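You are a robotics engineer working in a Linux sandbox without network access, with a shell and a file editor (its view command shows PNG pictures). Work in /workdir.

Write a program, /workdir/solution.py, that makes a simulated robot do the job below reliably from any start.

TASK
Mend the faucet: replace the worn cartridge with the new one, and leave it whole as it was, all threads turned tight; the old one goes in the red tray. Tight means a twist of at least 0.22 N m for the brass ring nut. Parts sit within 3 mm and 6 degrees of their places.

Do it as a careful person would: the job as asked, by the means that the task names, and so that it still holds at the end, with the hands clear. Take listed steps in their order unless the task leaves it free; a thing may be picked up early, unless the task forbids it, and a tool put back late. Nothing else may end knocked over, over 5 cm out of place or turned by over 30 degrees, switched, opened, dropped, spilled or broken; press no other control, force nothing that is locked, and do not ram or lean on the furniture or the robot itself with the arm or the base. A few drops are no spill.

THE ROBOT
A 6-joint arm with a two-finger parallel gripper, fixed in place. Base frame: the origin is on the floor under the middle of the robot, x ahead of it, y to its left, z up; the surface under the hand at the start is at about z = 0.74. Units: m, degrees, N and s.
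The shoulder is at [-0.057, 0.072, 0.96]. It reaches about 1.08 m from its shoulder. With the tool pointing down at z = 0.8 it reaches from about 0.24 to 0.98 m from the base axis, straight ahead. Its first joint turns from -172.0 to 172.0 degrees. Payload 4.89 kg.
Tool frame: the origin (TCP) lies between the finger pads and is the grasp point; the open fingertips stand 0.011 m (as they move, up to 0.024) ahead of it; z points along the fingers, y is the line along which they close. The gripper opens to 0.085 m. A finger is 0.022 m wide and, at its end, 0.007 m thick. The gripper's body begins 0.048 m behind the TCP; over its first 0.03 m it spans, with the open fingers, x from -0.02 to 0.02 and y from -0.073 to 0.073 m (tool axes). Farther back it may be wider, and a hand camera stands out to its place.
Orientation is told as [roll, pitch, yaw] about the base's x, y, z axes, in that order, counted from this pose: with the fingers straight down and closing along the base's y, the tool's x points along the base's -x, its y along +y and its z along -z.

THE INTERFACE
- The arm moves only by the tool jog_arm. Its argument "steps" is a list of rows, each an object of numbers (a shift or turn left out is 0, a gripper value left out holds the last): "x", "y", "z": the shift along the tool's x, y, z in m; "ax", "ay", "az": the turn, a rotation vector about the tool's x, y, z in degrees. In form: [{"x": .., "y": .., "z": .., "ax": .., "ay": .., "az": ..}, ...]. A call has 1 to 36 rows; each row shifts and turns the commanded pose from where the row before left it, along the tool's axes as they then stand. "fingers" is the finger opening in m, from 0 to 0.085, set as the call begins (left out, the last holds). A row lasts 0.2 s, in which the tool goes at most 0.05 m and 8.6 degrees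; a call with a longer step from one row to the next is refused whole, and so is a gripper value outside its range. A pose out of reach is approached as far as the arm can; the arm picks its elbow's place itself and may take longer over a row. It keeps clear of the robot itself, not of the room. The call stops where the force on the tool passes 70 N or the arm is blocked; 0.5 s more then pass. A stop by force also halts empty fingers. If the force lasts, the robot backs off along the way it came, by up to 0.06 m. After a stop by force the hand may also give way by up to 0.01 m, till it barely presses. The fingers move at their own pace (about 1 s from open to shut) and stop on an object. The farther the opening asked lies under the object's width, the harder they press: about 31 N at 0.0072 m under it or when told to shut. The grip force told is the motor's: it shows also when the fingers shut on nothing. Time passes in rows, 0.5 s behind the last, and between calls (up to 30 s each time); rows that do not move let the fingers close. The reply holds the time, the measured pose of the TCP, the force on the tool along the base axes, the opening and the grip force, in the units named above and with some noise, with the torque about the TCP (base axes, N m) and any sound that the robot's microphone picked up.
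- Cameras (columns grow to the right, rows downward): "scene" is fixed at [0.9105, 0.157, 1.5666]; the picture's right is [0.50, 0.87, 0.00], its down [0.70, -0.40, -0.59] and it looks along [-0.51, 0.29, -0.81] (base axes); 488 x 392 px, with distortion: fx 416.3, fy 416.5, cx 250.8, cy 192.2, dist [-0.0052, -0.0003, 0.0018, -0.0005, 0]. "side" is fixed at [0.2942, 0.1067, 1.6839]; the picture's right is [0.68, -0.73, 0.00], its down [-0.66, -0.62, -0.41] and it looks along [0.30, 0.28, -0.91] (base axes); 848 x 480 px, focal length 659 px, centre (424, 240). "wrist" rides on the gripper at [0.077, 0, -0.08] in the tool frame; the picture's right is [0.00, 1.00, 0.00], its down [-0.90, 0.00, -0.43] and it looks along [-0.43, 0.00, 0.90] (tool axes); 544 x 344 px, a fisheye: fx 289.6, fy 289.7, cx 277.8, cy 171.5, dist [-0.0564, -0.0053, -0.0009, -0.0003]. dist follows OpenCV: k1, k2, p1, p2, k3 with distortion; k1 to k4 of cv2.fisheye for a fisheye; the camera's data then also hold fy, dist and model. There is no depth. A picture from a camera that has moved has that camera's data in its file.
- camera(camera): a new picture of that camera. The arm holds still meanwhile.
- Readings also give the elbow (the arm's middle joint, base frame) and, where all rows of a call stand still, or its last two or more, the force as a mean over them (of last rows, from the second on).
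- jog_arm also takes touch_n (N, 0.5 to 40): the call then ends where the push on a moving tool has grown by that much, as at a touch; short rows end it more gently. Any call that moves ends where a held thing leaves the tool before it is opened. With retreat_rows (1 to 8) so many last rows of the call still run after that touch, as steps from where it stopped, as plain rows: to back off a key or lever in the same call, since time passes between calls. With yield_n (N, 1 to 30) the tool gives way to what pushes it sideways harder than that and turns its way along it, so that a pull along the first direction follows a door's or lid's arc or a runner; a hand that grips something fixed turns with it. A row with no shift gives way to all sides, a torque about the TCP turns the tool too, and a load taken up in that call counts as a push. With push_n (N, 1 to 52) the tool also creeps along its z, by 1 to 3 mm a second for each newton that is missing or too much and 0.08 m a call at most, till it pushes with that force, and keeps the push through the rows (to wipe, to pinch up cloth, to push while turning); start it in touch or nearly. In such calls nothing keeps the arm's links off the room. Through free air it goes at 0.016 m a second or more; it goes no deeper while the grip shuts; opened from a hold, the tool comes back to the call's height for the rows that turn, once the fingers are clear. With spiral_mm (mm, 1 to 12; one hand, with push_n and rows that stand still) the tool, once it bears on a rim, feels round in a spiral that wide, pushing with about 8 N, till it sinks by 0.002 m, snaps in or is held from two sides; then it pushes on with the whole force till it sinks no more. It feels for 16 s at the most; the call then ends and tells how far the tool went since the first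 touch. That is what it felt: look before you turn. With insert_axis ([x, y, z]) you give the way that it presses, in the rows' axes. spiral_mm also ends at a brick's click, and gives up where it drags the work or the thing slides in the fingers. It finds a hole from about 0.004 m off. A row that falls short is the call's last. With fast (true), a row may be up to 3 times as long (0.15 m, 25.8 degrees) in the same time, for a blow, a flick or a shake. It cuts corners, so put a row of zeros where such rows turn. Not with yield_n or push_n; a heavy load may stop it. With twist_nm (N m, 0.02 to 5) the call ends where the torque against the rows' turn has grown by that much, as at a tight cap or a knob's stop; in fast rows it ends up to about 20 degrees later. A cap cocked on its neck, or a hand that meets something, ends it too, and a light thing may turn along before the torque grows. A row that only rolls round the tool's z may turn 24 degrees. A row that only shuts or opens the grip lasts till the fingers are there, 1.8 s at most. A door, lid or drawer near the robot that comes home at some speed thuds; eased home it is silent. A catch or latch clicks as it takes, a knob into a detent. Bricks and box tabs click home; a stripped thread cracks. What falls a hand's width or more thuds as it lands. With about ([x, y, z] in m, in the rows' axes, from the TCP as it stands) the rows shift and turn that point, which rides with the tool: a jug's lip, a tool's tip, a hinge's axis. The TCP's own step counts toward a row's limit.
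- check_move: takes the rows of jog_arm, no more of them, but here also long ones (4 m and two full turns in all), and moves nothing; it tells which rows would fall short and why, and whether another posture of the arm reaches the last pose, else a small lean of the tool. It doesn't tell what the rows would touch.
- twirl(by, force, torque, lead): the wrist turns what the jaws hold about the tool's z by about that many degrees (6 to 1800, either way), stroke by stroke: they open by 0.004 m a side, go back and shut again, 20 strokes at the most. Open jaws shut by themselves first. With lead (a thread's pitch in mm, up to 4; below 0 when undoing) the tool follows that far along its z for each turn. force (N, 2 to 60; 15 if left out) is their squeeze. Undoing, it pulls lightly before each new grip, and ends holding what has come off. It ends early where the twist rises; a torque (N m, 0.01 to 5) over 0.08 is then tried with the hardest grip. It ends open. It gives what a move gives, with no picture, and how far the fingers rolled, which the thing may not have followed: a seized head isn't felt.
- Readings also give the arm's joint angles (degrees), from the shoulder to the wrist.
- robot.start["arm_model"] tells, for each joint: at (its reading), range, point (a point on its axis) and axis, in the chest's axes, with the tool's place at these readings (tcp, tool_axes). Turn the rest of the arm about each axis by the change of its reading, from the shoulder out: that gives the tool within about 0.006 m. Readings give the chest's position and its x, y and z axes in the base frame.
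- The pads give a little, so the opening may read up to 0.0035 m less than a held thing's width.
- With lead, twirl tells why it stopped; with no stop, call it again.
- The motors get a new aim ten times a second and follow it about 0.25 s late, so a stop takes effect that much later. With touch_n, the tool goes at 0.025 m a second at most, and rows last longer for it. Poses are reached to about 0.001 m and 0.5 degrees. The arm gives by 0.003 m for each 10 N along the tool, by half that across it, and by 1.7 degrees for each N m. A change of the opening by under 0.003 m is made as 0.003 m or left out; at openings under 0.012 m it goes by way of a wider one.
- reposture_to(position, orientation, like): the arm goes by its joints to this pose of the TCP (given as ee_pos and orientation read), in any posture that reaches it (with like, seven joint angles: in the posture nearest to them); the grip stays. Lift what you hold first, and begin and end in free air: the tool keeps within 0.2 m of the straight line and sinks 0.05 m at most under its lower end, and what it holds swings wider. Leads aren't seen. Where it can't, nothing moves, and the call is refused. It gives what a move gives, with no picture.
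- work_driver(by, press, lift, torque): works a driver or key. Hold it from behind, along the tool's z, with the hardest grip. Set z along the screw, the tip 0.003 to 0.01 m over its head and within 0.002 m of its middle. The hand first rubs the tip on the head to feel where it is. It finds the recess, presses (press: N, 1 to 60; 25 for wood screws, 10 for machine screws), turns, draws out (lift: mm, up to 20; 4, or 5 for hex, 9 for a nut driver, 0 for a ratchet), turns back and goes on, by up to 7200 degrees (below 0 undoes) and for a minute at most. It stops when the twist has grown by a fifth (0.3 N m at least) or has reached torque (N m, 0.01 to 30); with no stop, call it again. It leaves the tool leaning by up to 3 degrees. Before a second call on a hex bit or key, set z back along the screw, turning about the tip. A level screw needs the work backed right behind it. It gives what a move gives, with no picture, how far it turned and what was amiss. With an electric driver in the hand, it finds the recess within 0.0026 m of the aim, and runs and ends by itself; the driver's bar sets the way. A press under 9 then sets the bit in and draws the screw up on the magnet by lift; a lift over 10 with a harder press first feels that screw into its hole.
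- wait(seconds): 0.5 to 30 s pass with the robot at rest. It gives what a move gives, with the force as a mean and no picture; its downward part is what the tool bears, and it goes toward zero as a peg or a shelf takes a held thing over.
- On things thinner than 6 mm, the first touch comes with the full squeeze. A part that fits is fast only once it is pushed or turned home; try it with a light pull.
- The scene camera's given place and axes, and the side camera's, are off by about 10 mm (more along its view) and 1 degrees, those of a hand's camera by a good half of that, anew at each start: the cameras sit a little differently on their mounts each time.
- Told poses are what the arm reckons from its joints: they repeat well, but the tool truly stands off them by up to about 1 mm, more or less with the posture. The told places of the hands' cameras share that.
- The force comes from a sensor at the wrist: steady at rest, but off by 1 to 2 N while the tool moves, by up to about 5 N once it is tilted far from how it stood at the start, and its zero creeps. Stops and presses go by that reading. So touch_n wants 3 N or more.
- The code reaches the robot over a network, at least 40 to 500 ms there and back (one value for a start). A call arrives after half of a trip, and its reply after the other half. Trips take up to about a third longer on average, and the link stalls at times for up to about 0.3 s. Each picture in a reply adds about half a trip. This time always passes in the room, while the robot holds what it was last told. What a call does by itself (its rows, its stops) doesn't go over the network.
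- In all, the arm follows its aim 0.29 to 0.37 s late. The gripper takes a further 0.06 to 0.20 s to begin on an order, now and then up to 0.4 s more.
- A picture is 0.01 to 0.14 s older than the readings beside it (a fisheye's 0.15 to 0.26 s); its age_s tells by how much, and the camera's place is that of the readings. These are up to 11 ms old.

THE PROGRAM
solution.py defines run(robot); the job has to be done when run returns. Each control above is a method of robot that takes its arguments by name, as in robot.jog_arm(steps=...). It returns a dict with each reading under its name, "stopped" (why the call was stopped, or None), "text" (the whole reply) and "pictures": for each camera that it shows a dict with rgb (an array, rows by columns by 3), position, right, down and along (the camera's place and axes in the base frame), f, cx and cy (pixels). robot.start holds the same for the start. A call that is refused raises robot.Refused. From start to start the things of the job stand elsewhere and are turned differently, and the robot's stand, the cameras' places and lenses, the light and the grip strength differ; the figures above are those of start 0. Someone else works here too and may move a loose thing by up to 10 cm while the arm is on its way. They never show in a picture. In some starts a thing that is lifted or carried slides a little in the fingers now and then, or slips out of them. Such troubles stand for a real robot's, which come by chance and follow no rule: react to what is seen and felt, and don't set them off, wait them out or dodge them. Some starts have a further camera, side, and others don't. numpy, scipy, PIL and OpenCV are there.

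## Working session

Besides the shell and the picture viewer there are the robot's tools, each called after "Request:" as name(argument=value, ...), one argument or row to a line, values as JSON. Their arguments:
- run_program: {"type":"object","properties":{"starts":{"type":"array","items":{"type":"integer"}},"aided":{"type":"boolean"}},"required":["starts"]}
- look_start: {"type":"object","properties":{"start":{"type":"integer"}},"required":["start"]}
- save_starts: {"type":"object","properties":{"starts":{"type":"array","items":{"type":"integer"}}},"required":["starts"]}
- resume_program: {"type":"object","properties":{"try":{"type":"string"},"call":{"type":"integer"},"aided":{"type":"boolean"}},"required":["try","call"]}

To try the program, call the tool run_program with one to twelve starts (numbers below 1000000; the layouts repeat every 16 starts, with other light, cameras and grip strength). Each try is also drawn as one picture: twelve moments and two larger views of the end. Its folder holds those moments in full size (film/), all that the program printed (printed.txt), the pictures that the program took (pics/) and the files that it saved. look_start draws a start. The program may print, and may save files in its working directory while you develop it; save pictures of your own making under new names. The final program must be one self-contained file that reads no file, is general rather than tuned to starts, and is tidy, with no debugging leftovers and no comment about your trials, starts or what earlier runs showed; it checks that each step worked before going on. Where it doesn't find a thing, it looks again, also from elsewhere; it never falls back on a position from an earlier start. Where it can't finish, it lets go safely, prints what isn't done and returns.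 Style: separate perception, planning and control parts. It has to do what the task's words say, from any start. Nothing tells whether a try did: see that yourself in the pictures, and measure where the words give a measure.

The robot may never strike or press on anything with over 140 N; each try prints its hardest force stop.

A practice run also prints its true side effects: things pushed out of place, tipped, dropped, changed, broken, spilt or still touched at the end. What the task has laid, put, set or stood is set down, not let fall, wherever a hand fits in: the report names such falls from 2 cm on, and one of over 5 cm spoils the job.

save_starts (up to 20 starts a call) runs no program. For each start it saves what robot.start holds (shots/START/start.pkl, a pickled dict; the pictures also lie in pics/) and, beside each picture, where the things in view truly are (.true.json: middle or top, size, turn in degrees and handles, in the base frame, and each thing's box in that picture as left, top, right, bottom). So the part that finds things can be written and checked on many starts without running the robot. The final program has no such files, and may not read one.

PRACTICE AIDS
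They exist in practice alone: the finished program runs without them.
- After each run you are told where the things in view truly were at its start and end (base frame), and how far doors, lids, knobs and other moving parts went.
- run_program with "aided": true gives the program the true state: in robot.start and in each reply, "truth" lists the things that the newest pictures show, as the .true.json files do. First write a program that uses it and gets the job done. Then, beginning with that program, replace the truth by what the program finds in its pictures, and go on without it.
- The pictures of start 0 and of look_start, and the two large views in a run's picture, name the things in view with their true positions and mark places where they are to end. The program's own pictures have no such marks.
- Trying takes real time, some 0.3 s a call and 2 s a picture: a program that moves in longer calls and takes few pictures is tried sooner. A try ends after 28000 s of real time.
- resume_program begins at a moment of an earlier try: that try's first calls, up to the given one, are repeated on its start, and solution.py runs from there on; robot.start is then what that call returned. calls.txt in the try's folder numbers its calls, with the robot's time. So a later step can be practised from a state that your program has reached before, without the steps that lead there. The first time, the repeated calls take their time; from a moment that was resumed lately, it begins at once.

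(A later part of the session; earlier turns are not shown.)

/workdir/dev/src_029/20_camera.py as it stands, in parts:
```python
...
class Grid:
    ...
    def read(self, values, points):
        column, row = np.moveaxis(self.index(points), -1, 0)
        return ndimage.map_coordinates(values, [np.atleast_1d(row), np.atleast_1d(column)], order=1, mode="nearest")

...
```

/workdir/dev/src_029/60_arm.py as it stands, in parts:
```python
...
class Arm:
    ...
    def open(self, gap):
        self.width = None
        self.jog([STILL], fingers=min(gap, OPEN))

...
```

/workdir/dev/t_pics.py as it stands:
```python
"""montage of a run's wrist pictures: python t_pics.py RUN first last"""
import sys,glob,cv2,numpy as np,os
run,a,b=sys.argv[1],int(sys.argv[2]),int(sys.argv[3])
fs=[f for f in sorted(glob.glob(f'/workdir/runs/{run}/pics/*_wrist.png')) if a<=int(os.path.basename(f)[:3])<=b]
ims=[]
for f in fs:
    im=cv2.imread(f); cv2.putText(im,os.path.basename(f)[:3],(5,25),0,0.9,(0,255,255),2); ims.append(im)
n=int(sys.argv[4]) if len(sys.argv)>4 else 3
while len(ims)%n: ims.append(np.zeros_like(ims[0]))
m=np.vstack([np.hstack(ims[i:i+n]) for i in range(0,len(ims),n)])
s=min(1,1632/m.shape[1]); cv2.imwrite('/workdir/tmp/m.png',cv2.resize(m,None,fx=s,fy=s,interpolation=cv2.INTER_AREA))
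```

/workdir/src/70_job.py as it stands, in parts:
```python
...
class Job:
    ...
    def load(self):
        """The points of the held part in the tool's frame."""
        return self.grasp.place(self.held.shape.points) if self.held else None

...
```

View /workdir/tmp/m.png

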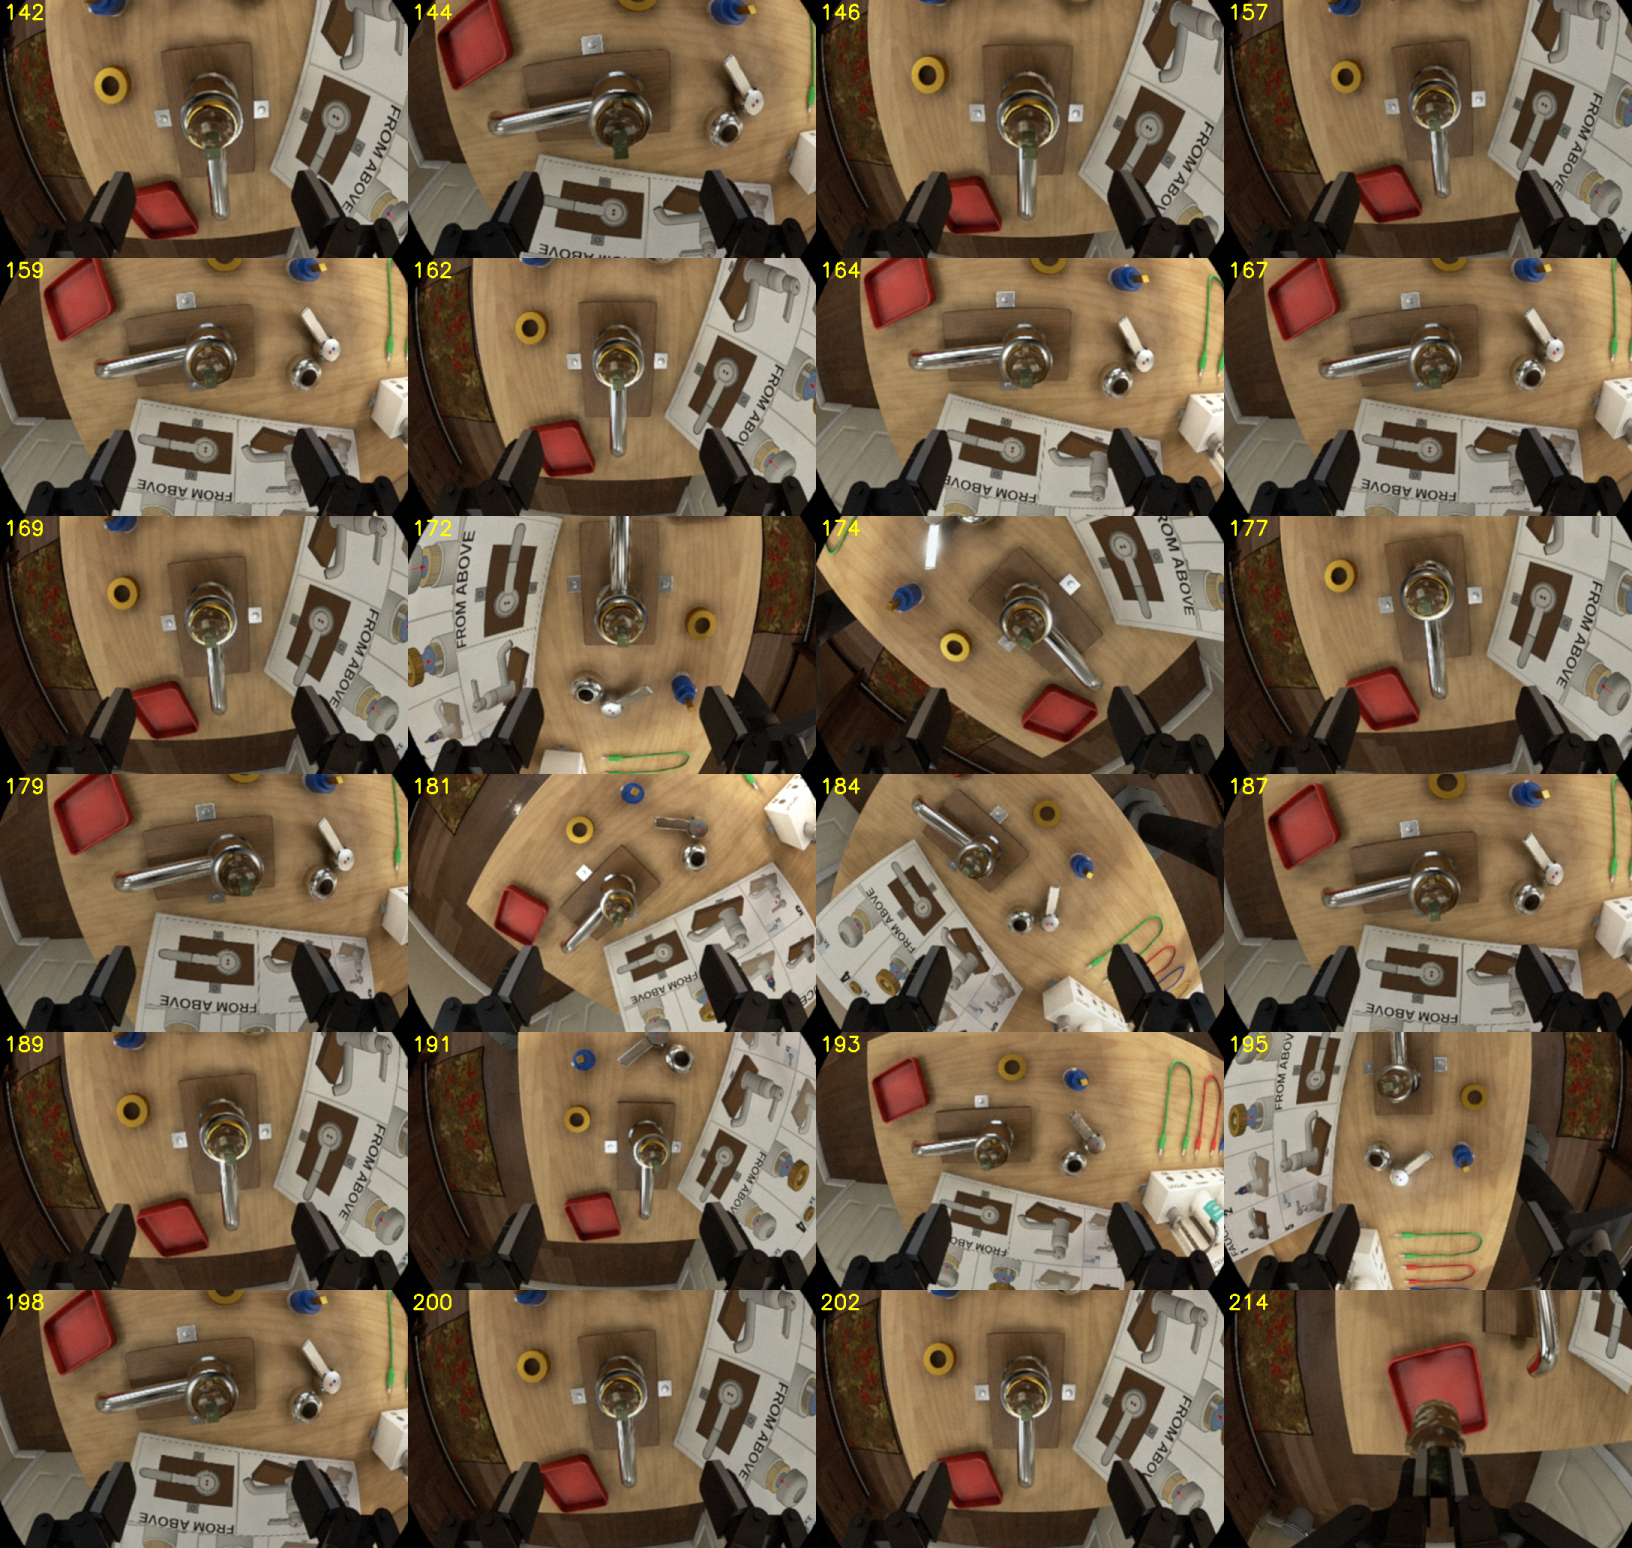

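```bash
cd /workdir/runs; for d in 028* 029*; do echo -n "$d cams $(grep -c camera $d/calls.txt) : "; awk '{printf "%s", ($4=="camera"?"C":($4=="twirl"?"T":"."))}' $d/calls.txt | python3 -c "
import sys,re
s=sys.stdin.read()[23:]
print(re.sub(r'\.{4,}',lambda m:'(%d)'%len(m[0]),s).replace('.',''))"; done
```

```text
028_start46 cams 64 : CCC(8)C(7)CCCCC(8)C(7)CCCCCCCCC(5)TT(8)C(7)CCCCC(10)C(7)CCCCCCC(19)CCCCC(19)CCTT(8)CCC(18)CCCCC(19)CC(20)CC
029_start47 cams 64 : CCC(10)C(7)CCCCC(10)C(7)CCCCCCCCC(5)TT(8)C(7)CCCCC(8)C(7)CCCCCCC(15)CCCCC(16)CCTT(8)CCC(21)CCCCC(20)CC(18)CC
029_start48 cams 66 : CCC(10)C(7)CCCCC(7)C(7)CCCCCCCCCTT(11)CCCCC(10)CC(7)CCCCCCC(18)CCCCCCC(22)CCTT(8)CCC(22)CCCCC(16)CC(18)CC
029_start49 cams 64 : CCC(8)C(7)CCCCC(10)C(7)CCCCCCCCCTT(8)C(7)CCCCC(8)C(7)CCCCCCC(19)CCCCC(21)CCTT(8)CCC(20)CCCCC(16)CC(19)CC
029_start50 cams 66 : CCC(10)C(7)CCCCC(7)C(7)CCCCCCCCCTTT(8)C(7)CCCCC(10)C(7)CCCCCCCCC(15)CCCCC(22)CCTT(8)CCC(19)CCCCC(22)CC(20)CC
029_start51 cams 69 : CCC(10)C(7)CCCCC(10)C(7)CCCCCCCCCTTT(8)C(7)CCCCC(10)C(8)CCCCCCC(21)CCCCC(10)CCCCC(19)CCTT(8)CCC(19)CCCCC(18)CC(21)CC
029_start52 cams 64 : CCC(10)C(7)CCCCC(10)C(7)CCCCCCCCC(5)TT(8)C(7)CCCCC(10)C(8)CCCCCCC(18)CCCCC(19)CCTT(8)CCC(25)CCCCC(18)CC(19)CC
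029_start53 cams 64 : CCC(10)C(7)CCCCC(10)C(7)CCCCCCCCCTT(8)C(7)CCCCC(7)C(8)CCCCCCC(21)CCCCC(21)CCTT(8)CCC(19)CCCCC(22)CC(19)CC
029_start54 cams 64 : CCC(7)C(7)CCCCC(7)C(7)CCCCCCCCC(5)TTT(8)C(7)CCCCC(7)C(8)CCCCCCC(17)CCCCC(19)CCTT(8)CCC(22)CCCCC(21)CC(20)CC
029_start55 cams 66 : CCC(8)C(7)CCCCC(10)C(7)CCCCCCCCC(5)TT(8)C(7)CCCCC(7)C(7)CCCCCCCCC(16)CCCCC(19)CCTT(8)CCC(23)CCCCC(15)CC(20)CC
029_start56 cams 71 : CCC(13)CCCCC(10)C(7)CCCCCCCCCTTT(5)C(7)CCCCC(10)C(7)CCCCCCC(17)CCCCC(22)CCTT(8)CCC(19)CCCCC(12)C(8)CCC(12)C(8)CCC(24)CC(18)CC
029_start57 cams 64 : CCC(10)C(7)CCCCC(10)C(7)CCCCCCCCCTT(8)C(7)CCCCC(11)C(7)CCCCCCC(21)CCCCC(22)CCTT(8)CCC(20)CCCCC(19)CC(21)CC
029_start58 cams 85 : CCC(10)C(7)CCCCC(14)CCCCCCCCCTT(8)C(7)CCCCC(9)CCCCCCCCCCCCCCCCCCCC(10)C(7)CCCCCCC(24)CCCCC(20)CCTT(8)CCCCC(22)CCCCC(23)CC(22)CC
```

```bash
cd /workdir; for r in 48 51 56; do echo $r $(ls runs/029_start$r/pics | grep wrist.png | cut -c1-3 | tr '\n' ' '); done; python dev/t_pics.py 029_start48 112 165 4; cp tmp/m.png tmp/m48.png
```

```text
48 000 004 007 010 012 014 017 019 021 024 026 031 033 036 050 060 062 066 068 071 081 090 093 097 099 101 104 106 108 111 133 135 139 141 143 155 157 166 168 171 173 176 178 180 201 203 206 208 210 212 215 239 241 258 260 262 286 288 291 293 296 313 315 335 337
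51 000 004 007 010 012 014 017 019 021 024 026 031 033 036 050 060 062 066 068 071 084 094 096 100 102 105 107 109 112 114 137 146 148 152 154 156 168 177 180 182 184 186 188 191 214 216 219 221 224 235 237 240 242 244 265 267 284 286 288 309 311 314 316 318 338 340 363 365
56 000 004 007 010 012 014 017 019 022 024 027 031 033 036 054 059 063 065 068 081 091 093 097 099 101 104 106 108 110 131 140 142 145 147 149 161 170 172 174 176 179 181 183 202 205 208 210 212 236 239 256 258 260 281 283 286 288 292 305 315 317 321 334 344 346 348 374 376 396 398
```

View /workdir/tmp/m48.png

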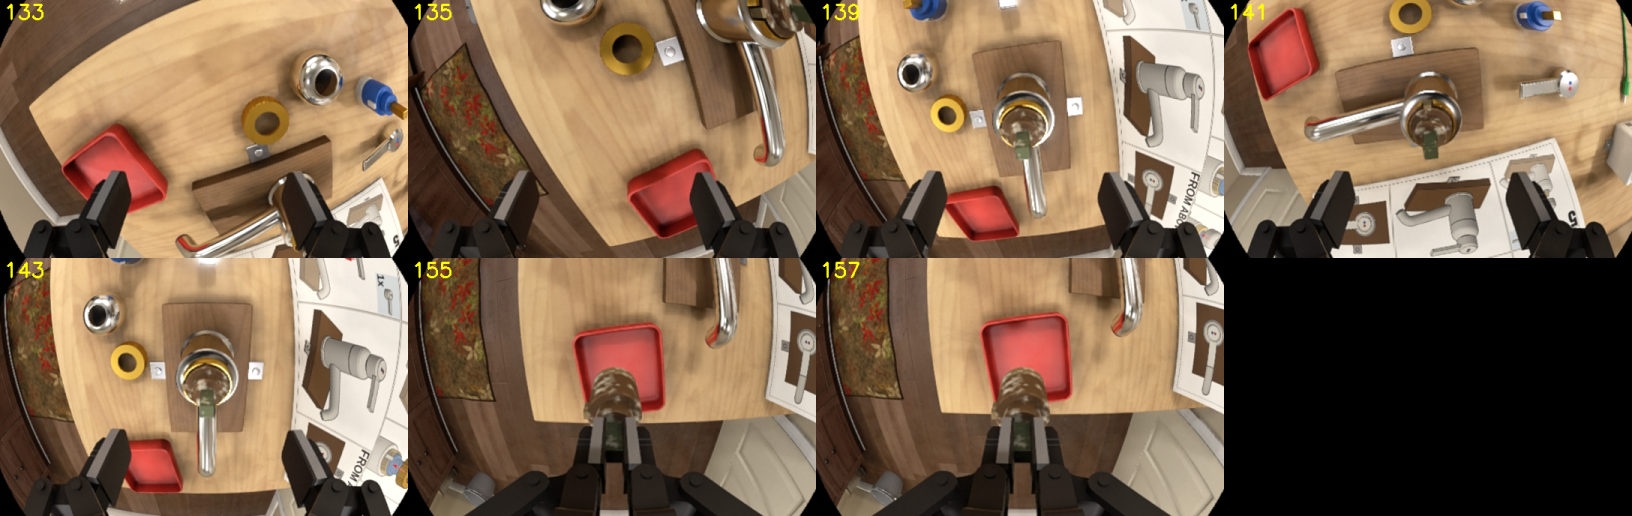

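```bash
cd /workdir; python dev/t_pics.py 029_start51 214 267 4; cp tmp/m.png tmp/m51.png; python dev/t_pics.py 029_start56 36 63 4; cp tmp/m.png tmp/m56a.png; python dev/t_pics.py 029_start56 286 376 4; python -c "
import cv2,numpy as np
cv2.imwrite('tmp/m56.png',np.vstack([cv2.imread('tmp/m56a.png'),cv2.imread('tmp/m.png')]))"
```

```text
(no output)
```

View /workdir/tmp/m51.png

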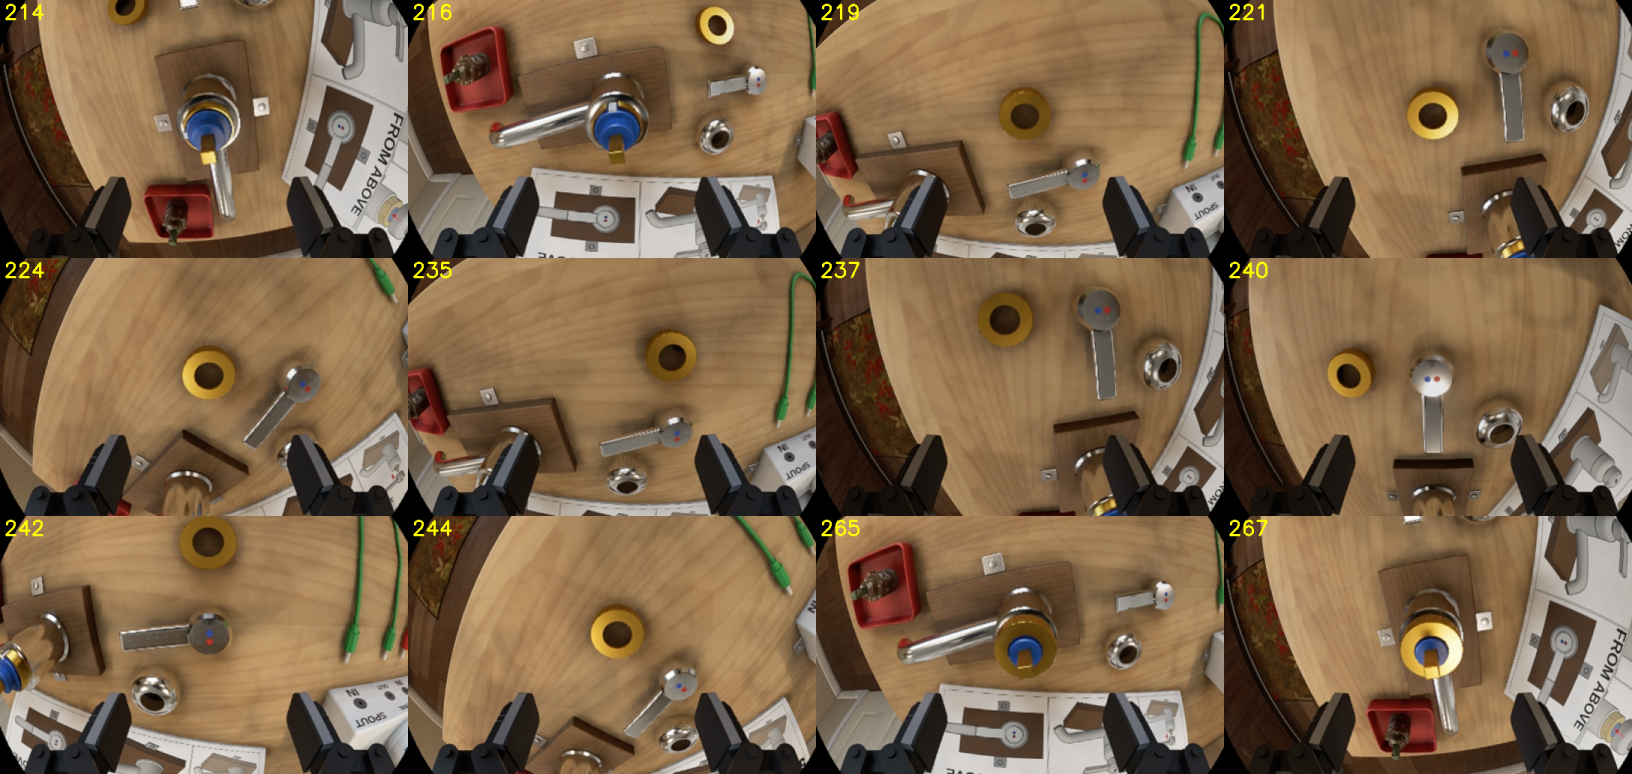

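View /workdir/tmp/m56.png

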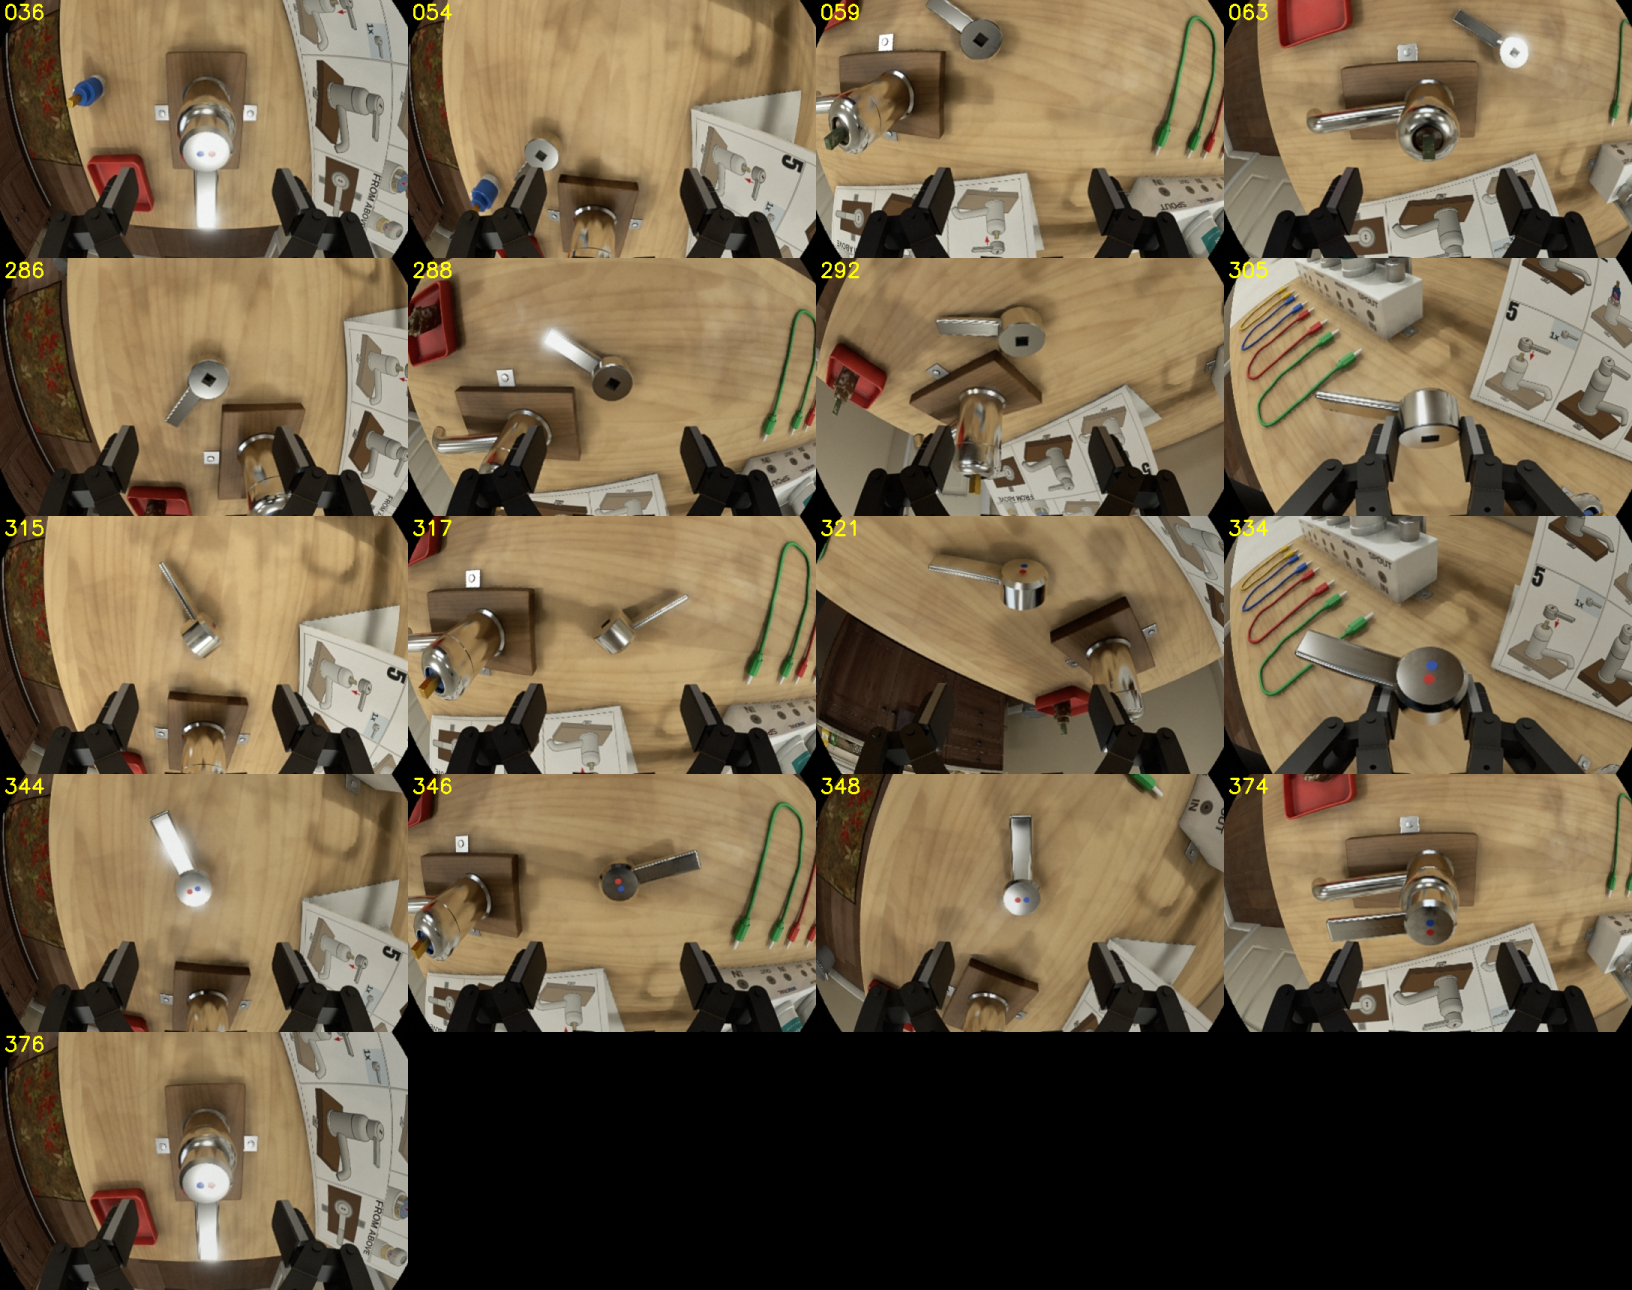

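Request:
run_program(
  starts=[59,60,61,62,63,64,65,66,67,68,69,70],
)

```text
start 59: the program ran to its end; ended at 913 s after 322 calls; force stops 0; side effects: none; picture: runs/030_start59/film.png
truly, at the start (base frame, m): new cartridge middle [0.367, 0.423, 0.779], turned -51.0 degrees; chrome dome cover middle [0.487, 0.53, 0.841], turned 0.0 degrees; chrome lever middle [0.517, 0.53, 0.879], turned 0.0 degrees; red tray top [0.606, 0.407, 0.744], turned 12.0 degrees; red tray middle [0.606, 0.407, 0.754], turned 12.0 degrees
truly, at the end (base frame, m): new cartridge middle [0.487, 0.529, 0.838], turned 0.0 degrees; chrome dome cover middle [0.487, 0.531, 0.841], turned 0.0 degrees; chrome lever middle [0.517, 0.53, 0.879], turned 0.0 degrees; worn cartridge middle [0.596, 0.398, 0.783], turned 0.0 degrees; red tray top [0.606, 0.407, 0.744], turned 12.0 degrees; faucet leaflet middle [0.427, 0.778, 0.873], turned 15.0 degrees; red tray middle [0.606, 0.407, 0.754], turned 12.0 degrees
The faucet is mended, and the worn cartridge is in the red tray.

start 60: the program ran to its end; ended at 832 s after 308 calls; force stops 0; side effects: none; picture: runs/030_start60/film.png
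truly, at the start (base frame, m): new cartridge middle [0.591, 0.563, 0.779], turned 3.0 degrees; chrome dome cover middle [0.687, 0.48, 0.841], turned 0.0 degrees; chrome lever middle [0.717, 0.48, 0.879], turned 0.0 degrees; red tray top [0.816, 0.34, 0.744], turned -16.0 degrees; green tube middle [0.302, 0.385, 0.744]; green tube plug middle [0.342, 0.497, 0.748], turned 0.0 degrees; red tube middle [0.169, 0.385, 0.744]; green tube plug middle [0.262, 0.497, 0.748], turned 0.0 degrees; red tube plug middle [0.209, 0.497, 0.748], turned 0.0 degrees
truly, at the end (base frame, m): new cartridge middle [0.687, 0.478, 0.838], turned -3.0 degrees; chrome dome cover middle [0.687, 0.48, 0.841], turned -1.0 degrees; chrome lever middle [0.717, 0.481, 0.879], turned 1.0 degrees; worn cartridge middle [0.803, 0.334, 0.783], turned -1.0 degrees; red tray top [0.816, 0.34, 0.744], turned -16.0 degrees; red tray middle [0.816, 0.34, 0.754], turned -16.0 degrees; faucet leaflet middle [0.71, 0.776, 0.873], turned -1.0 degrees
The faucet is mended, and the worn cartridge is in the red tray.

start 61: the program ran to its end; ended at 790 s after 309 calls; force stops 0; side effects: none; picture: runs/030_start61/film.png
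truly, at the start (base frame, m): new cartridge middle [0.358, 0.403, 0.779], turned -56.0 degrees; chrome dome cover middle [0.487, 0.53, 0.841], turned 0.0 degrees; chrome lever middle [0.517, 0.53, 0.879], turned 0.0 degrees; red tray top [0.669, 0.407, 0.744], turned -8.0 degrees
truly, at the end (base frame, m): new cartridge middle [0.487, 0.529, 0.838], turned 0.0 degrees; chrome dome cover middle [0.488, 0.53, 0.841], turned 0.0 degrees; chrome lever middle [0.517, 0.53, 0.879], turned 0.0 degrees; worn cartridge middle [0.658, 0.4, 0.783], turned 0.0 degrees; red tray top [0.669, 0.407, 0.744], turned -8.0 degrees; faucet leaflet middle [0.505, 0.844, 0.873], turned 10.0 degrees; red tray middle [0.669, 0.407, 0.754], turned -8.0 degrees
The faucet is mended, and the worn cartridge is in the red tray.

start 62: the program ran to its end; ended at 1647 s after 400 calls; force stops 0; side effects: none; picture: runs/030_start62/film.png
truly, at the start (base frame, m): new cartridge middle [0.369, 0.465, 0.779], turned -93.0 degrees; chrome dome cover middle [0.587, 0.58, 0.841], turned 0.0 degrees; chrome lever middle [0.617, 0.58, 0.879], turned 0.0 degrees; red tray top [0.776, 0.435, 0.744], turned 0.0 degrees; red tube middle [0.069, 0.485, 0.744]; red tube plug middle [0.029, 0.597, 0.748], turned 0.0 degrees; red tube plug middle [0.109, 0.597, 0.748], turned 0.0 degrees; green tube plug middle [0.162, 0.597, 0.748], turned 0.0 degrees; green tube middle [0.202, 0.484, 0.744]; green tube plug middle [0.242, 0.597, 0.748], turned 0.0 degrees
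truly, at the end (base frame, m): new cartridge middle [0.587, 0.578, 0.838], turned 0.0 degrees; chrome dome cover middle [0.587, 0.58, 0.841], turned -6.0 degrees; chrome lever middle [0.617, 0.579, 0.879], turned -1.0 degrees; worn cartridge middle [0.764, 0.426, 0.783], turned 0.0 degrees; red tray top [0.776, 0.435, 0.744], turned 0.0 degrees; faucet leaflet middle [0.597, 0.799, 0.873], turned 13.0 degrees; red tray middle [0.776, 0.435, 0.754], turned 0.0 degrees
The faucet is mended, and the worn cartridge is in the red tray.

start 63: the program ran to its end; ended at 825 s after 314 calls; force stops 0; side effects: none; picture: runs/030_start63/film.png
truly, at the start (base frame, m): new cartridge middle [0.422, 0.75, 0.779], turned -26.0 degrees; chrome dome cover middle [0.537, 0.63, 0.841], turned 0.0 degrees; chrome lever middle [0.567, 0.63, 0.879], turned 0.0 degrees; red tray top [0.636, 0.501, 0.744], turned -9.0 degrees; green tube plug middle [0.192, 0.647, 0.748], turned 0.0 degrees; green tube plug middle [0.112, 0.647, 0.748], turned 0.0 degrees; green tube middle [0.152, 0.534, 0.744]; red tube plug middle [0.059, 0.647, 0.748], turned 0.0 degrees; red tube middle [0.019, 0.535, 0.744]; red tube plug middle [-0.021, 0.647, 0.748], turned 0.0 degrees
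truly, at the end (base frame, m): new cartridge middle [0.538, 0.629, 0.838], turned 0.0 degrees; chrome dome cover middle [0.537, 0.63, 0.841], turned 0.0 degrees; chrome lever middle [0.567, 0.63, 0.879], turned 0.0 degrees; worn cartridge middle [0.627, 0.494, 0.783], turned 0.0 degrees; red tray top [0.636, 0.501, 0.744], turned -9.0 degrees; red tray middle [0.636, 0.501, 0.754], turned -9.0 degrees; faucet leaflet middle [0.501, 0.906, 0.873], turned 4.0 degrees
The faucet is mended, and the worn cartridge is in the red tray.

start 64: the program ran to its end; ended at 806 s after 313 calls; force stops 0; side effects: none; picture: runs/030_start64/film.png
truly, at the start (base frame, m): new cartridge middle [0.36, 0.393, 0.779], turned 92.0 degrees; chrome dome cover middle [0.487, 0.48, 0.841], turned 0.0 degrees; chrome lever middle [0.517, 0.48, 0.879], turned 0.0 degrees; red tray top [0.681, 0.382, 0.744], turned 8.0 degrees; green tube middle [0.102, 0.384, 0.744]; green tube plug middle [0.142, 0.497, 0.748], turned 0.0 degrees; green tube plug middle [0.062, 0.497, 0.748], turned 0.0 degrees; red tube plug middle [0.009, 0.497, 0.748], turned 0.0 degrees; red tube middle [-0.031, 0.385, 0.744]
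truly, at the end (base frame, m): new cartridge middle [0.488, 0.479, 0.838], turned 0.0 degrees; chrome dome cover middle [0.488, 0.48, 0.841], turned 6.0 degrees; chrome lever middle [0.517, 0.48, 0.879], turned 0.0 degrees; worn cartridge middle [0.671, 0.376, 0.783], turned -1.0 degrees; red tray top [0.681, 0.382, 0.744], turned 8.0 degrees; faucet leaflet middle [0.506, 0.692, 0.873], turned 8.0 degrees; red tray middle [0.681, 0.382, 0.754], turned 8.0 degrees
The faucet is mended, and the worn cartridge is in the red tray.

start 65: the program ran to its end; ended at 750 s after 306 calls; force stops 0; side effects: none; picture: runs/030_start65/film.png
truly, at the start (base frame, m): new cartridge middle [0.418, 0.548, 0.779], turned 148.0 degrees; chrome dome cover middle [0.637, 0.63, 0.841], turned 0.0 degrees; chrome lever middle [0.667, 0.63, 0.879], turned 0.0 degrees; red tray top [0.73, 0.482, 0.744], turned -2.0 degrees
truly, at the end (base frame, m): new cartridge middle [0.637, 0.629, 0.838], turned 0.0 degrees; chrome dome cover middle [0.637, 0.631, 0.841], turned 0.0 degrees; chrome lever middle [0.667, 0.629, 0.879], turned -1.0 degrees; worn cartridge middle [0.721, 0.474, 0.783], turned 0.0 degrees; red tray top [0.73, 0.482, 0.744], turned -2.0 degrees; red tray middle [0.73, 0.482, 0.754], turned -2.0 degrees
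The faucet is mended, and the worn cartridge is in the red tray.

start 66: the program ran to its end; ended at 1004 s after 384 calls; force stops 0; side effects: none; picture: runs/030_start66/film.png
truly, at the start (base frame, m): new cartridge middle [0.394, 0.53, 0.779], turned -161.0 degrees; chrome dome cover middle [0.587, 0.53, 0.841], turned 0.0 degrees; chrome lever middle [0.617, 0.53, 0.879], turned 0.0 degrees; red tray top [0.742, 0.399, 0.744], turned -14.0 degrees; green tube plug middle [0.242, 0.547, 0.748], turned 0.0 degrees; green tube plug middle [0.162, 0.547, 0.748], turned 0.0 degrees; red tube plug middle [0.109, 0.547, 0.748], turned 0.0 degrees; green tube middle [0.202, 0.434, 0.744]; red tube plug middle [0.029, 0.547, 0.748], turned 0.0 degrees; red tube middle [0.069, 0.435, 0.744]; faucet leaflet middle [0.591, 0.755, 0.873], turned 9.0 degrees
truly, at the end (base frame, m): new cartridge middle [0.587, 0.528, 0.838], turned 0.0 degrees; chrome dome cover middle [0.587, 0.531, 0.841], turned 0.0 degrees; chrome lever middle [0.617, 0.529, 0.879], turned -1.0 degrees; worn cartridge middle [0.73, 0.391, 0.783], turned 0.0 degrees; red tray top [0.742, 0.399, 0.744], turned -14.0 degrees; faucet leaflet middle [0.591, 0.755, 0.873], turned 9.0 degrees; red tray middle [0.742, 0.399, 0.754], turned -14.0 degrees
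The faucet is mended, and the worn cartridge is in the red tray.

start 67: the program ran to its end; ended at 861 s after 312 calls; force stops 0; side effects: none; picture: runs/030_start67/film.png
truly, at the start (base frame, m): new cartridge middle [0.532, 0.412, 0.779], turned 95.0 degrees; chrome dome cover middle [0.587, 0.53, 0.841], turned 0.0 degrees; chrome lever middle [0.617, 0.53, 0.879], turned 0.0 degrees; red tray top [0.764, 0.452, 0.744], turned -6.0 degrees
truly, at the end (base frame, m): new cartridge middle [0.587, 0.528, 0.838], turned 0.0 degrees; chrome dome cover middle [0.587, 0.53, 0.841], turned 0.0 degrees; chrome lever middle [0.617, 0.531, 0.879], turned 2.0 degrees; worn cartridge middle [0.756, 0.447, 0.783], turned -1.0 degrees; red tray top [0.764, 0.453, 0.744], turned -6.0 degrees; faucet leaflet middle [0.551, 0.762, 0.873], turned -15.0 degrees; red tray middle [0.764, 0.453, 0.754], turned -6.0 degrees
The faucet is mended, and the worn cartridge is in the red tray.

start 68: the program ran to its end; ended at 860 s after 349 calls; force stops 0; side effects: none; picture: runs/030_start68/film.png
truly, at the start (base frame, m): new cartridge middle [0.445, 0.463, 0.779], turned -20.0 degrees; chrome dome cover middle [0.637, 0.58, 0.841], turned 0.0 degrees; chrome lever middle [0.667, 0.58, 0.879], turned 0.0 degrees; red tray top [0.816, 0.472, 0.744], turned -35.0 degrees
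truly, at the end (base frame, m): new cartridge middle [0.637, 0.578, 0.838], turned 0.0 degrees; chrome dome cover middle [0.637, 0.58, 0.841], turned 1.0 degrees; chrome lever middle [0.667, 0.579, 0.879], turned -2.0 degrees; worn cartridge middle [0.806, 0.464, 0.783], turned 0.0 degrees; red tray top [0.816, 0.472, 0.744], turned -35.0 degrees; faucet leaflet middle [0.623, 0.875, 0.873], turned -8.0 degrees; red tray middle [0.816, 0.472, 0.754], turned -35.0 degrees
The faucet is mended, and the worn cartridge is in the red tray.

start 69: the program ran to its end; ended at 819 s after 308 calls; force stops 0; side effects: none; picture: runs/030_start69/film.png
truly, at the start (base frame, m): new cartridge middle [0.495, 0.393, 0.779], turned -29.0 degrees; chrome dome cover middle [0.637, 0.53, 0.841], turned 0.0 degrees; chrome lever middle [0.667, 0.53, 0.879], turned 0.0 degrees; red tray top [0.831, 0.453, 0.744], turned 7.0 degrees; green tube middle [0.252, 0.435, 0.744]; green tube plug middle [0.292, 0.547, 0.748], turned 0.0 degrees; red tube middle [0.119, 0.435, 0.744]; green tube plug middle [0.212, 0.547, 0.748], turned 0.0 degrees; red tube plug middle [0.159, 0.547, 0.748], turned 0.0 degrees
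truly, at the end (base frame, m): new cartridge middle [0.637, 0.529, 0.838], turned 1.0 degrees; chrome dome cover middle [0.636, 0.53, 0.841], turned 0.0 degrees; chrome lever middle [0.667, 0.53, 0.879], turned -1.0 degrees; worn cartridge middle [0.821, 0.446, 0.783], turned 0.0 degrees; red tray top [0.831, 0.453, 0.744], turned 7.0 degrees; faucet leaflet middle [0.612, 0.741, 0.873], turned 3.0 degrees; red tray middle [0.831, 0.453, 0.754], turned 7.0 degrees
The faucet is mended, and the worn cartridge is in the red tray.

start 70: the program ran to its end; ended at 904 s after 310 calls; force stops 0; side effects: none; picture: runs/030_start70/film.png
truly, at the start (base frame, m): new cartridge middle [0.422, 0.505, 0.779], turned 133.0 degrees; chrome dome cover middle [0.537, 0.53, 0.841], turned 0.0 degrees; chrome lever middle [0.567, 0.53, 0.879], turned 0.0 degrees; red tray top [0.718, 0.389, 0.744], turned -26.0 degrees
truly, at the end (base frame, m): new cartridge middle [0.537, 0.529, 0.838], turned 0.0 degrees; chrome dome cover middle [0.537, 0.53, 0.841], turned 1.0 degrees; chrome lever middle [0.567, 0.53, 0.879], turned -1.0 degrees; worn cartridge middle [0.708, 0.383, 0.783], turned 0.0 degrees; red tray top [0.718, 0.389, 0.744], turned -26.0 degrees; faucet leaflet middle [0.518, 0.741, 0.873], turned 7.0 degrees; red tray middle [0.718, 0.389, 0.754], turned -26.0 degrees
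The faucet is mended, and the worn cartridge is in the red tray.
```

```bash
cd /workdir/runs; for d in 030*; do echo -n "$d cams $(grep -c camera $d/calls.txt) : "; awk '{printf "%s", ($4=="camera"?"C":($4=="twirl"?"T":"."))}' $d/calls.txt | python3 -c "
import sys,re
s=sys.stdin.read()[23:]
print(re.sub(r'\.{4,}',lambda m:'(%d)'%len(m[0]),s).replace('.',''))"; done; cd ..; python - <<'E'
import glob,json,os,numpy as np
for d in sorted(glob.glob('runs/029*')+glob.glob('runs/030*')+glob.glob('runs/028*')):
    fs=sorted(glob.glob(d+'/pics/*_wrist.json')); n=[int(os.path.basename(f)[:3]) for f in fs]
    y=[np.degrees(np.arctan2(json.load(open(f))['right'][1],json.load(open(f))['right'][0]))-90 for f in fs]
    y=[(v+180)%360-180 for v in y]
    print(d[5:],' '.join(f'{a}:{b:.0f}' for a,b in list(zip(n,y))[17:22]),' | ',' '.join(f'{a}:{b:.0f}' for a,b in list(zip(n,y))[-12:-7]))
E
```

```text
030_start59 cams 67 : CCC(10)C(7)CCCCC(10)C(7)CCCCCCCCC(5)TT(8)C(7)CCCCC(10)C(7)CCCCCCC(19)CCCCC(10)CCC(19)CCTT(8)CCC(20)CCCCC(19)CC(19)CC
030_start60 cams 64 : CCC(7)C(7)CCCCC(7)C(7)CCCCCCCCCTTT(5)C(7)CCCCC(10)C(8)CCCCCCC(24)CCCCC(20)CCTT(8)CCC(22)CCCCC(18)CC(18)CC
030_start61 cams 64 : CCC(7)C(7)CCCCC(10)C(7)CCCCCCCCC(5)TT(8)C(7)CCCCC(7)C(8)CCCCCCC(18)CCCCC(22)CCTT(8)CCC(22)CCCCC(21)CC(19)CC
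030_start62 cams 68 : CCC(10)C(7)CCCCC(10)C(7)CCCCCCCCC(5)TT(8)C(7)CCCCC(10)C(7)CCCCCCC(25)CCCCC(32)C(7)CCC(28)CCTTTT(9)TTTT(9)TTT(8)CCC(19)CCCCC(16)CC(22)CC
030_start63 cams 64 : CCC(7)C(7)CCCCC(10)C(7)CCCCCCCCC(5)TT(8)C(7)CCCCC(10)C(7)CCCCCCC(20)CCCCC(20)CCTT(8)CCC(22)CCCCC(20)CC(22)CC
030_start64 cams 64 : CCC(10)C(7)CCCCC(10)C(7)CCCCCCCCC(5)TT(8)C(7)CCCCC(10)C(8)CCCCCCC(21)CCCCC(22)CCTT(8)CCC(21)CCCCC(18)CC(19)CC
030_start65 cams 64 : CCC(10)C(7)CCCCC(10)C(7)CCCCCCCCCTT(8)C(7)CCCCC(10)C(7)CCCCCCC(15)CCCCC(20)CCTT(8)CCC(22)CCCCC(18)CC(23)CC
030_start66 cams 81 : CCC(7)C(7)CCCCC(8)C(7)CCCCCCCCCTTT(5)C(7)CCCCC(7)C(7)CCCCCCCCC(18)CCCCC(19)CCTT(8)CCC(22)CCCCC(10)CCCCCCC(10)C(8)CCC(12)C(8)CCC(21)CC(20)CC
030_start67 cams 67 : CCC(7)C(7)CCCCC(7)C(7)CCCCCCCCC(4)TT(8)C(7)CCCCC(7)C(8)CCCCCCC(19)CCCCC(22)CCTT(8)CCC(18)CCCCC(6)CCC(21)CC(19)CC
030_start68 cams 72 : CCC(10)C(7)CCCCC(10)C(7)CCCCCCCCCTT(8)C(7)CCCCC(10)C(7)CCCCCCC(20)CCCCC(11)CCCCC(22)CCTT(8)CCC(22)CCCCC(13)CCC(19)CC(19)CC
030_start69 cams 65 : CCC(10)C(7)CCCCC(7)C(7)CCCCCCCCCTT(8)C(7)CCCCC(7)CC(7)CCCCCCC(24)CCCCC(19)CCTT(8)CCC(21)CCCCC(20)CC(19)CC
030_start70 cams 64 : CCC(10)C(7)CCCCC(7)C(7)CCCCCCCCC(5)TT(8)C(7)CCCCC(10)C(8)CCCCCCC(21)CCCCC(19)CCTT(8)CCC(19)CCCCC(21)CC(19)CC
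028_start46 65:83 67:-7 70:36 81:36 91:-6  |  259:84 261:-6 263:36 283:-7 285:83
029_start47 64:88 67:-2 69:48 82:48 92:90  |  251:90 253:1 255:48 278:88 280:-2
029_start48 66:81 68:-9 71:35 81:36 90:73  |  258:73 260:-16 262:36 286:-9 288:81
029_start49 65:84 67:-7 70:36 83:36 93:-0  |  256:89 258:-0 260:36 282:-7 284:83
029_start50 66:79 68:-10 71:36 81:36 90:-2  |  264:87 266:-2 268:36 289:80 291:-10
029_start51 66:80 68:-10 71:36 84:36 94:0  |  284:90 286:0 288:36 309:80 311:-10
029_start52 66:81 68:-9 71:36 84:36 94:-3  |  261:87 263:-3 265:36 292:-9 294:81
029_start53 68:78 70:-12 73:36 86:36 96:71  |  262:71 264:-19 266:24 287:-12 289:77
029_start54 63:82 65:-8 68:36 78:36 88:4  |  256:94 258:4 260:48 284:82 286:-8
029_start55 63:88 66:-2 69:48 82:48 92:12  |  259:102 261:13 263:48 289:88 291:-1
029_start56 65:-2 68:48 81:48 91:7 93:97  |  305:-47 315:6 317:96 321:-41 334:-47
029_start57 66:78 68:-12 71:36 84:36 94:0  |  265:90 267:0 269:36 291:78 293:-12
029_start58 66:85 68:-5 71:36 89:4 92:94  |  316:7 318:96 320:48 344:85 346:-6
030_start59 67:85 70:-5 72:36 86:36 96:77  |  279:77 281:-13 283:36 305:-5 307:85
030_start60 62:73 65:-17 67:12 77:12 87:-12  |  261:78 263:-12 265:25 289:-17 291:72
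030_start61 62:85 65:-5 67:36 80:36 90:3  |  258:93 260:3 262:48 286:85 288:-5
030_start62 66:83 68:-7 71:84 84:84 94:84  |  366:-6 368:84 370:36 390:-7 392:83
030_start63 63:89 65:-2 68:48 81:48 91:90  |  262:91 264:0 266:48 290:88 292:-2
030_start64 67:82 69:-9 72:36 85:36 95:73  |  268:74 270:-17 272:36 295:-9 297:81
030_start65 65:84 68:-7 70:36 83:36 93:-0  |  252:90 254:-0 256:36 280:-6 282:83
030_start66 62:79 65:-10 67:36 78:36 88:-5  |  332:-55 342:-2 344:88 347:-60 360:-55
030_start67 63:80 66:-10 69:36 79:36 88:-5  |  279:80 281:-10 284:3 286:92 289:-1
030_start68 66:81 68:-9 71:36 84:36 94:-3  |  310:81 312:-9 315:-2 317:88 319:-0
030_start69 66:78 68:-12 71:35 81:36 90:71  |  259:71 261:-19 263:24 286:-12 288:78
030_start70 67:82 70:-8 73:36 83:36 92:4  |  265:95 267:4 269:49 290:82 292:-8
```

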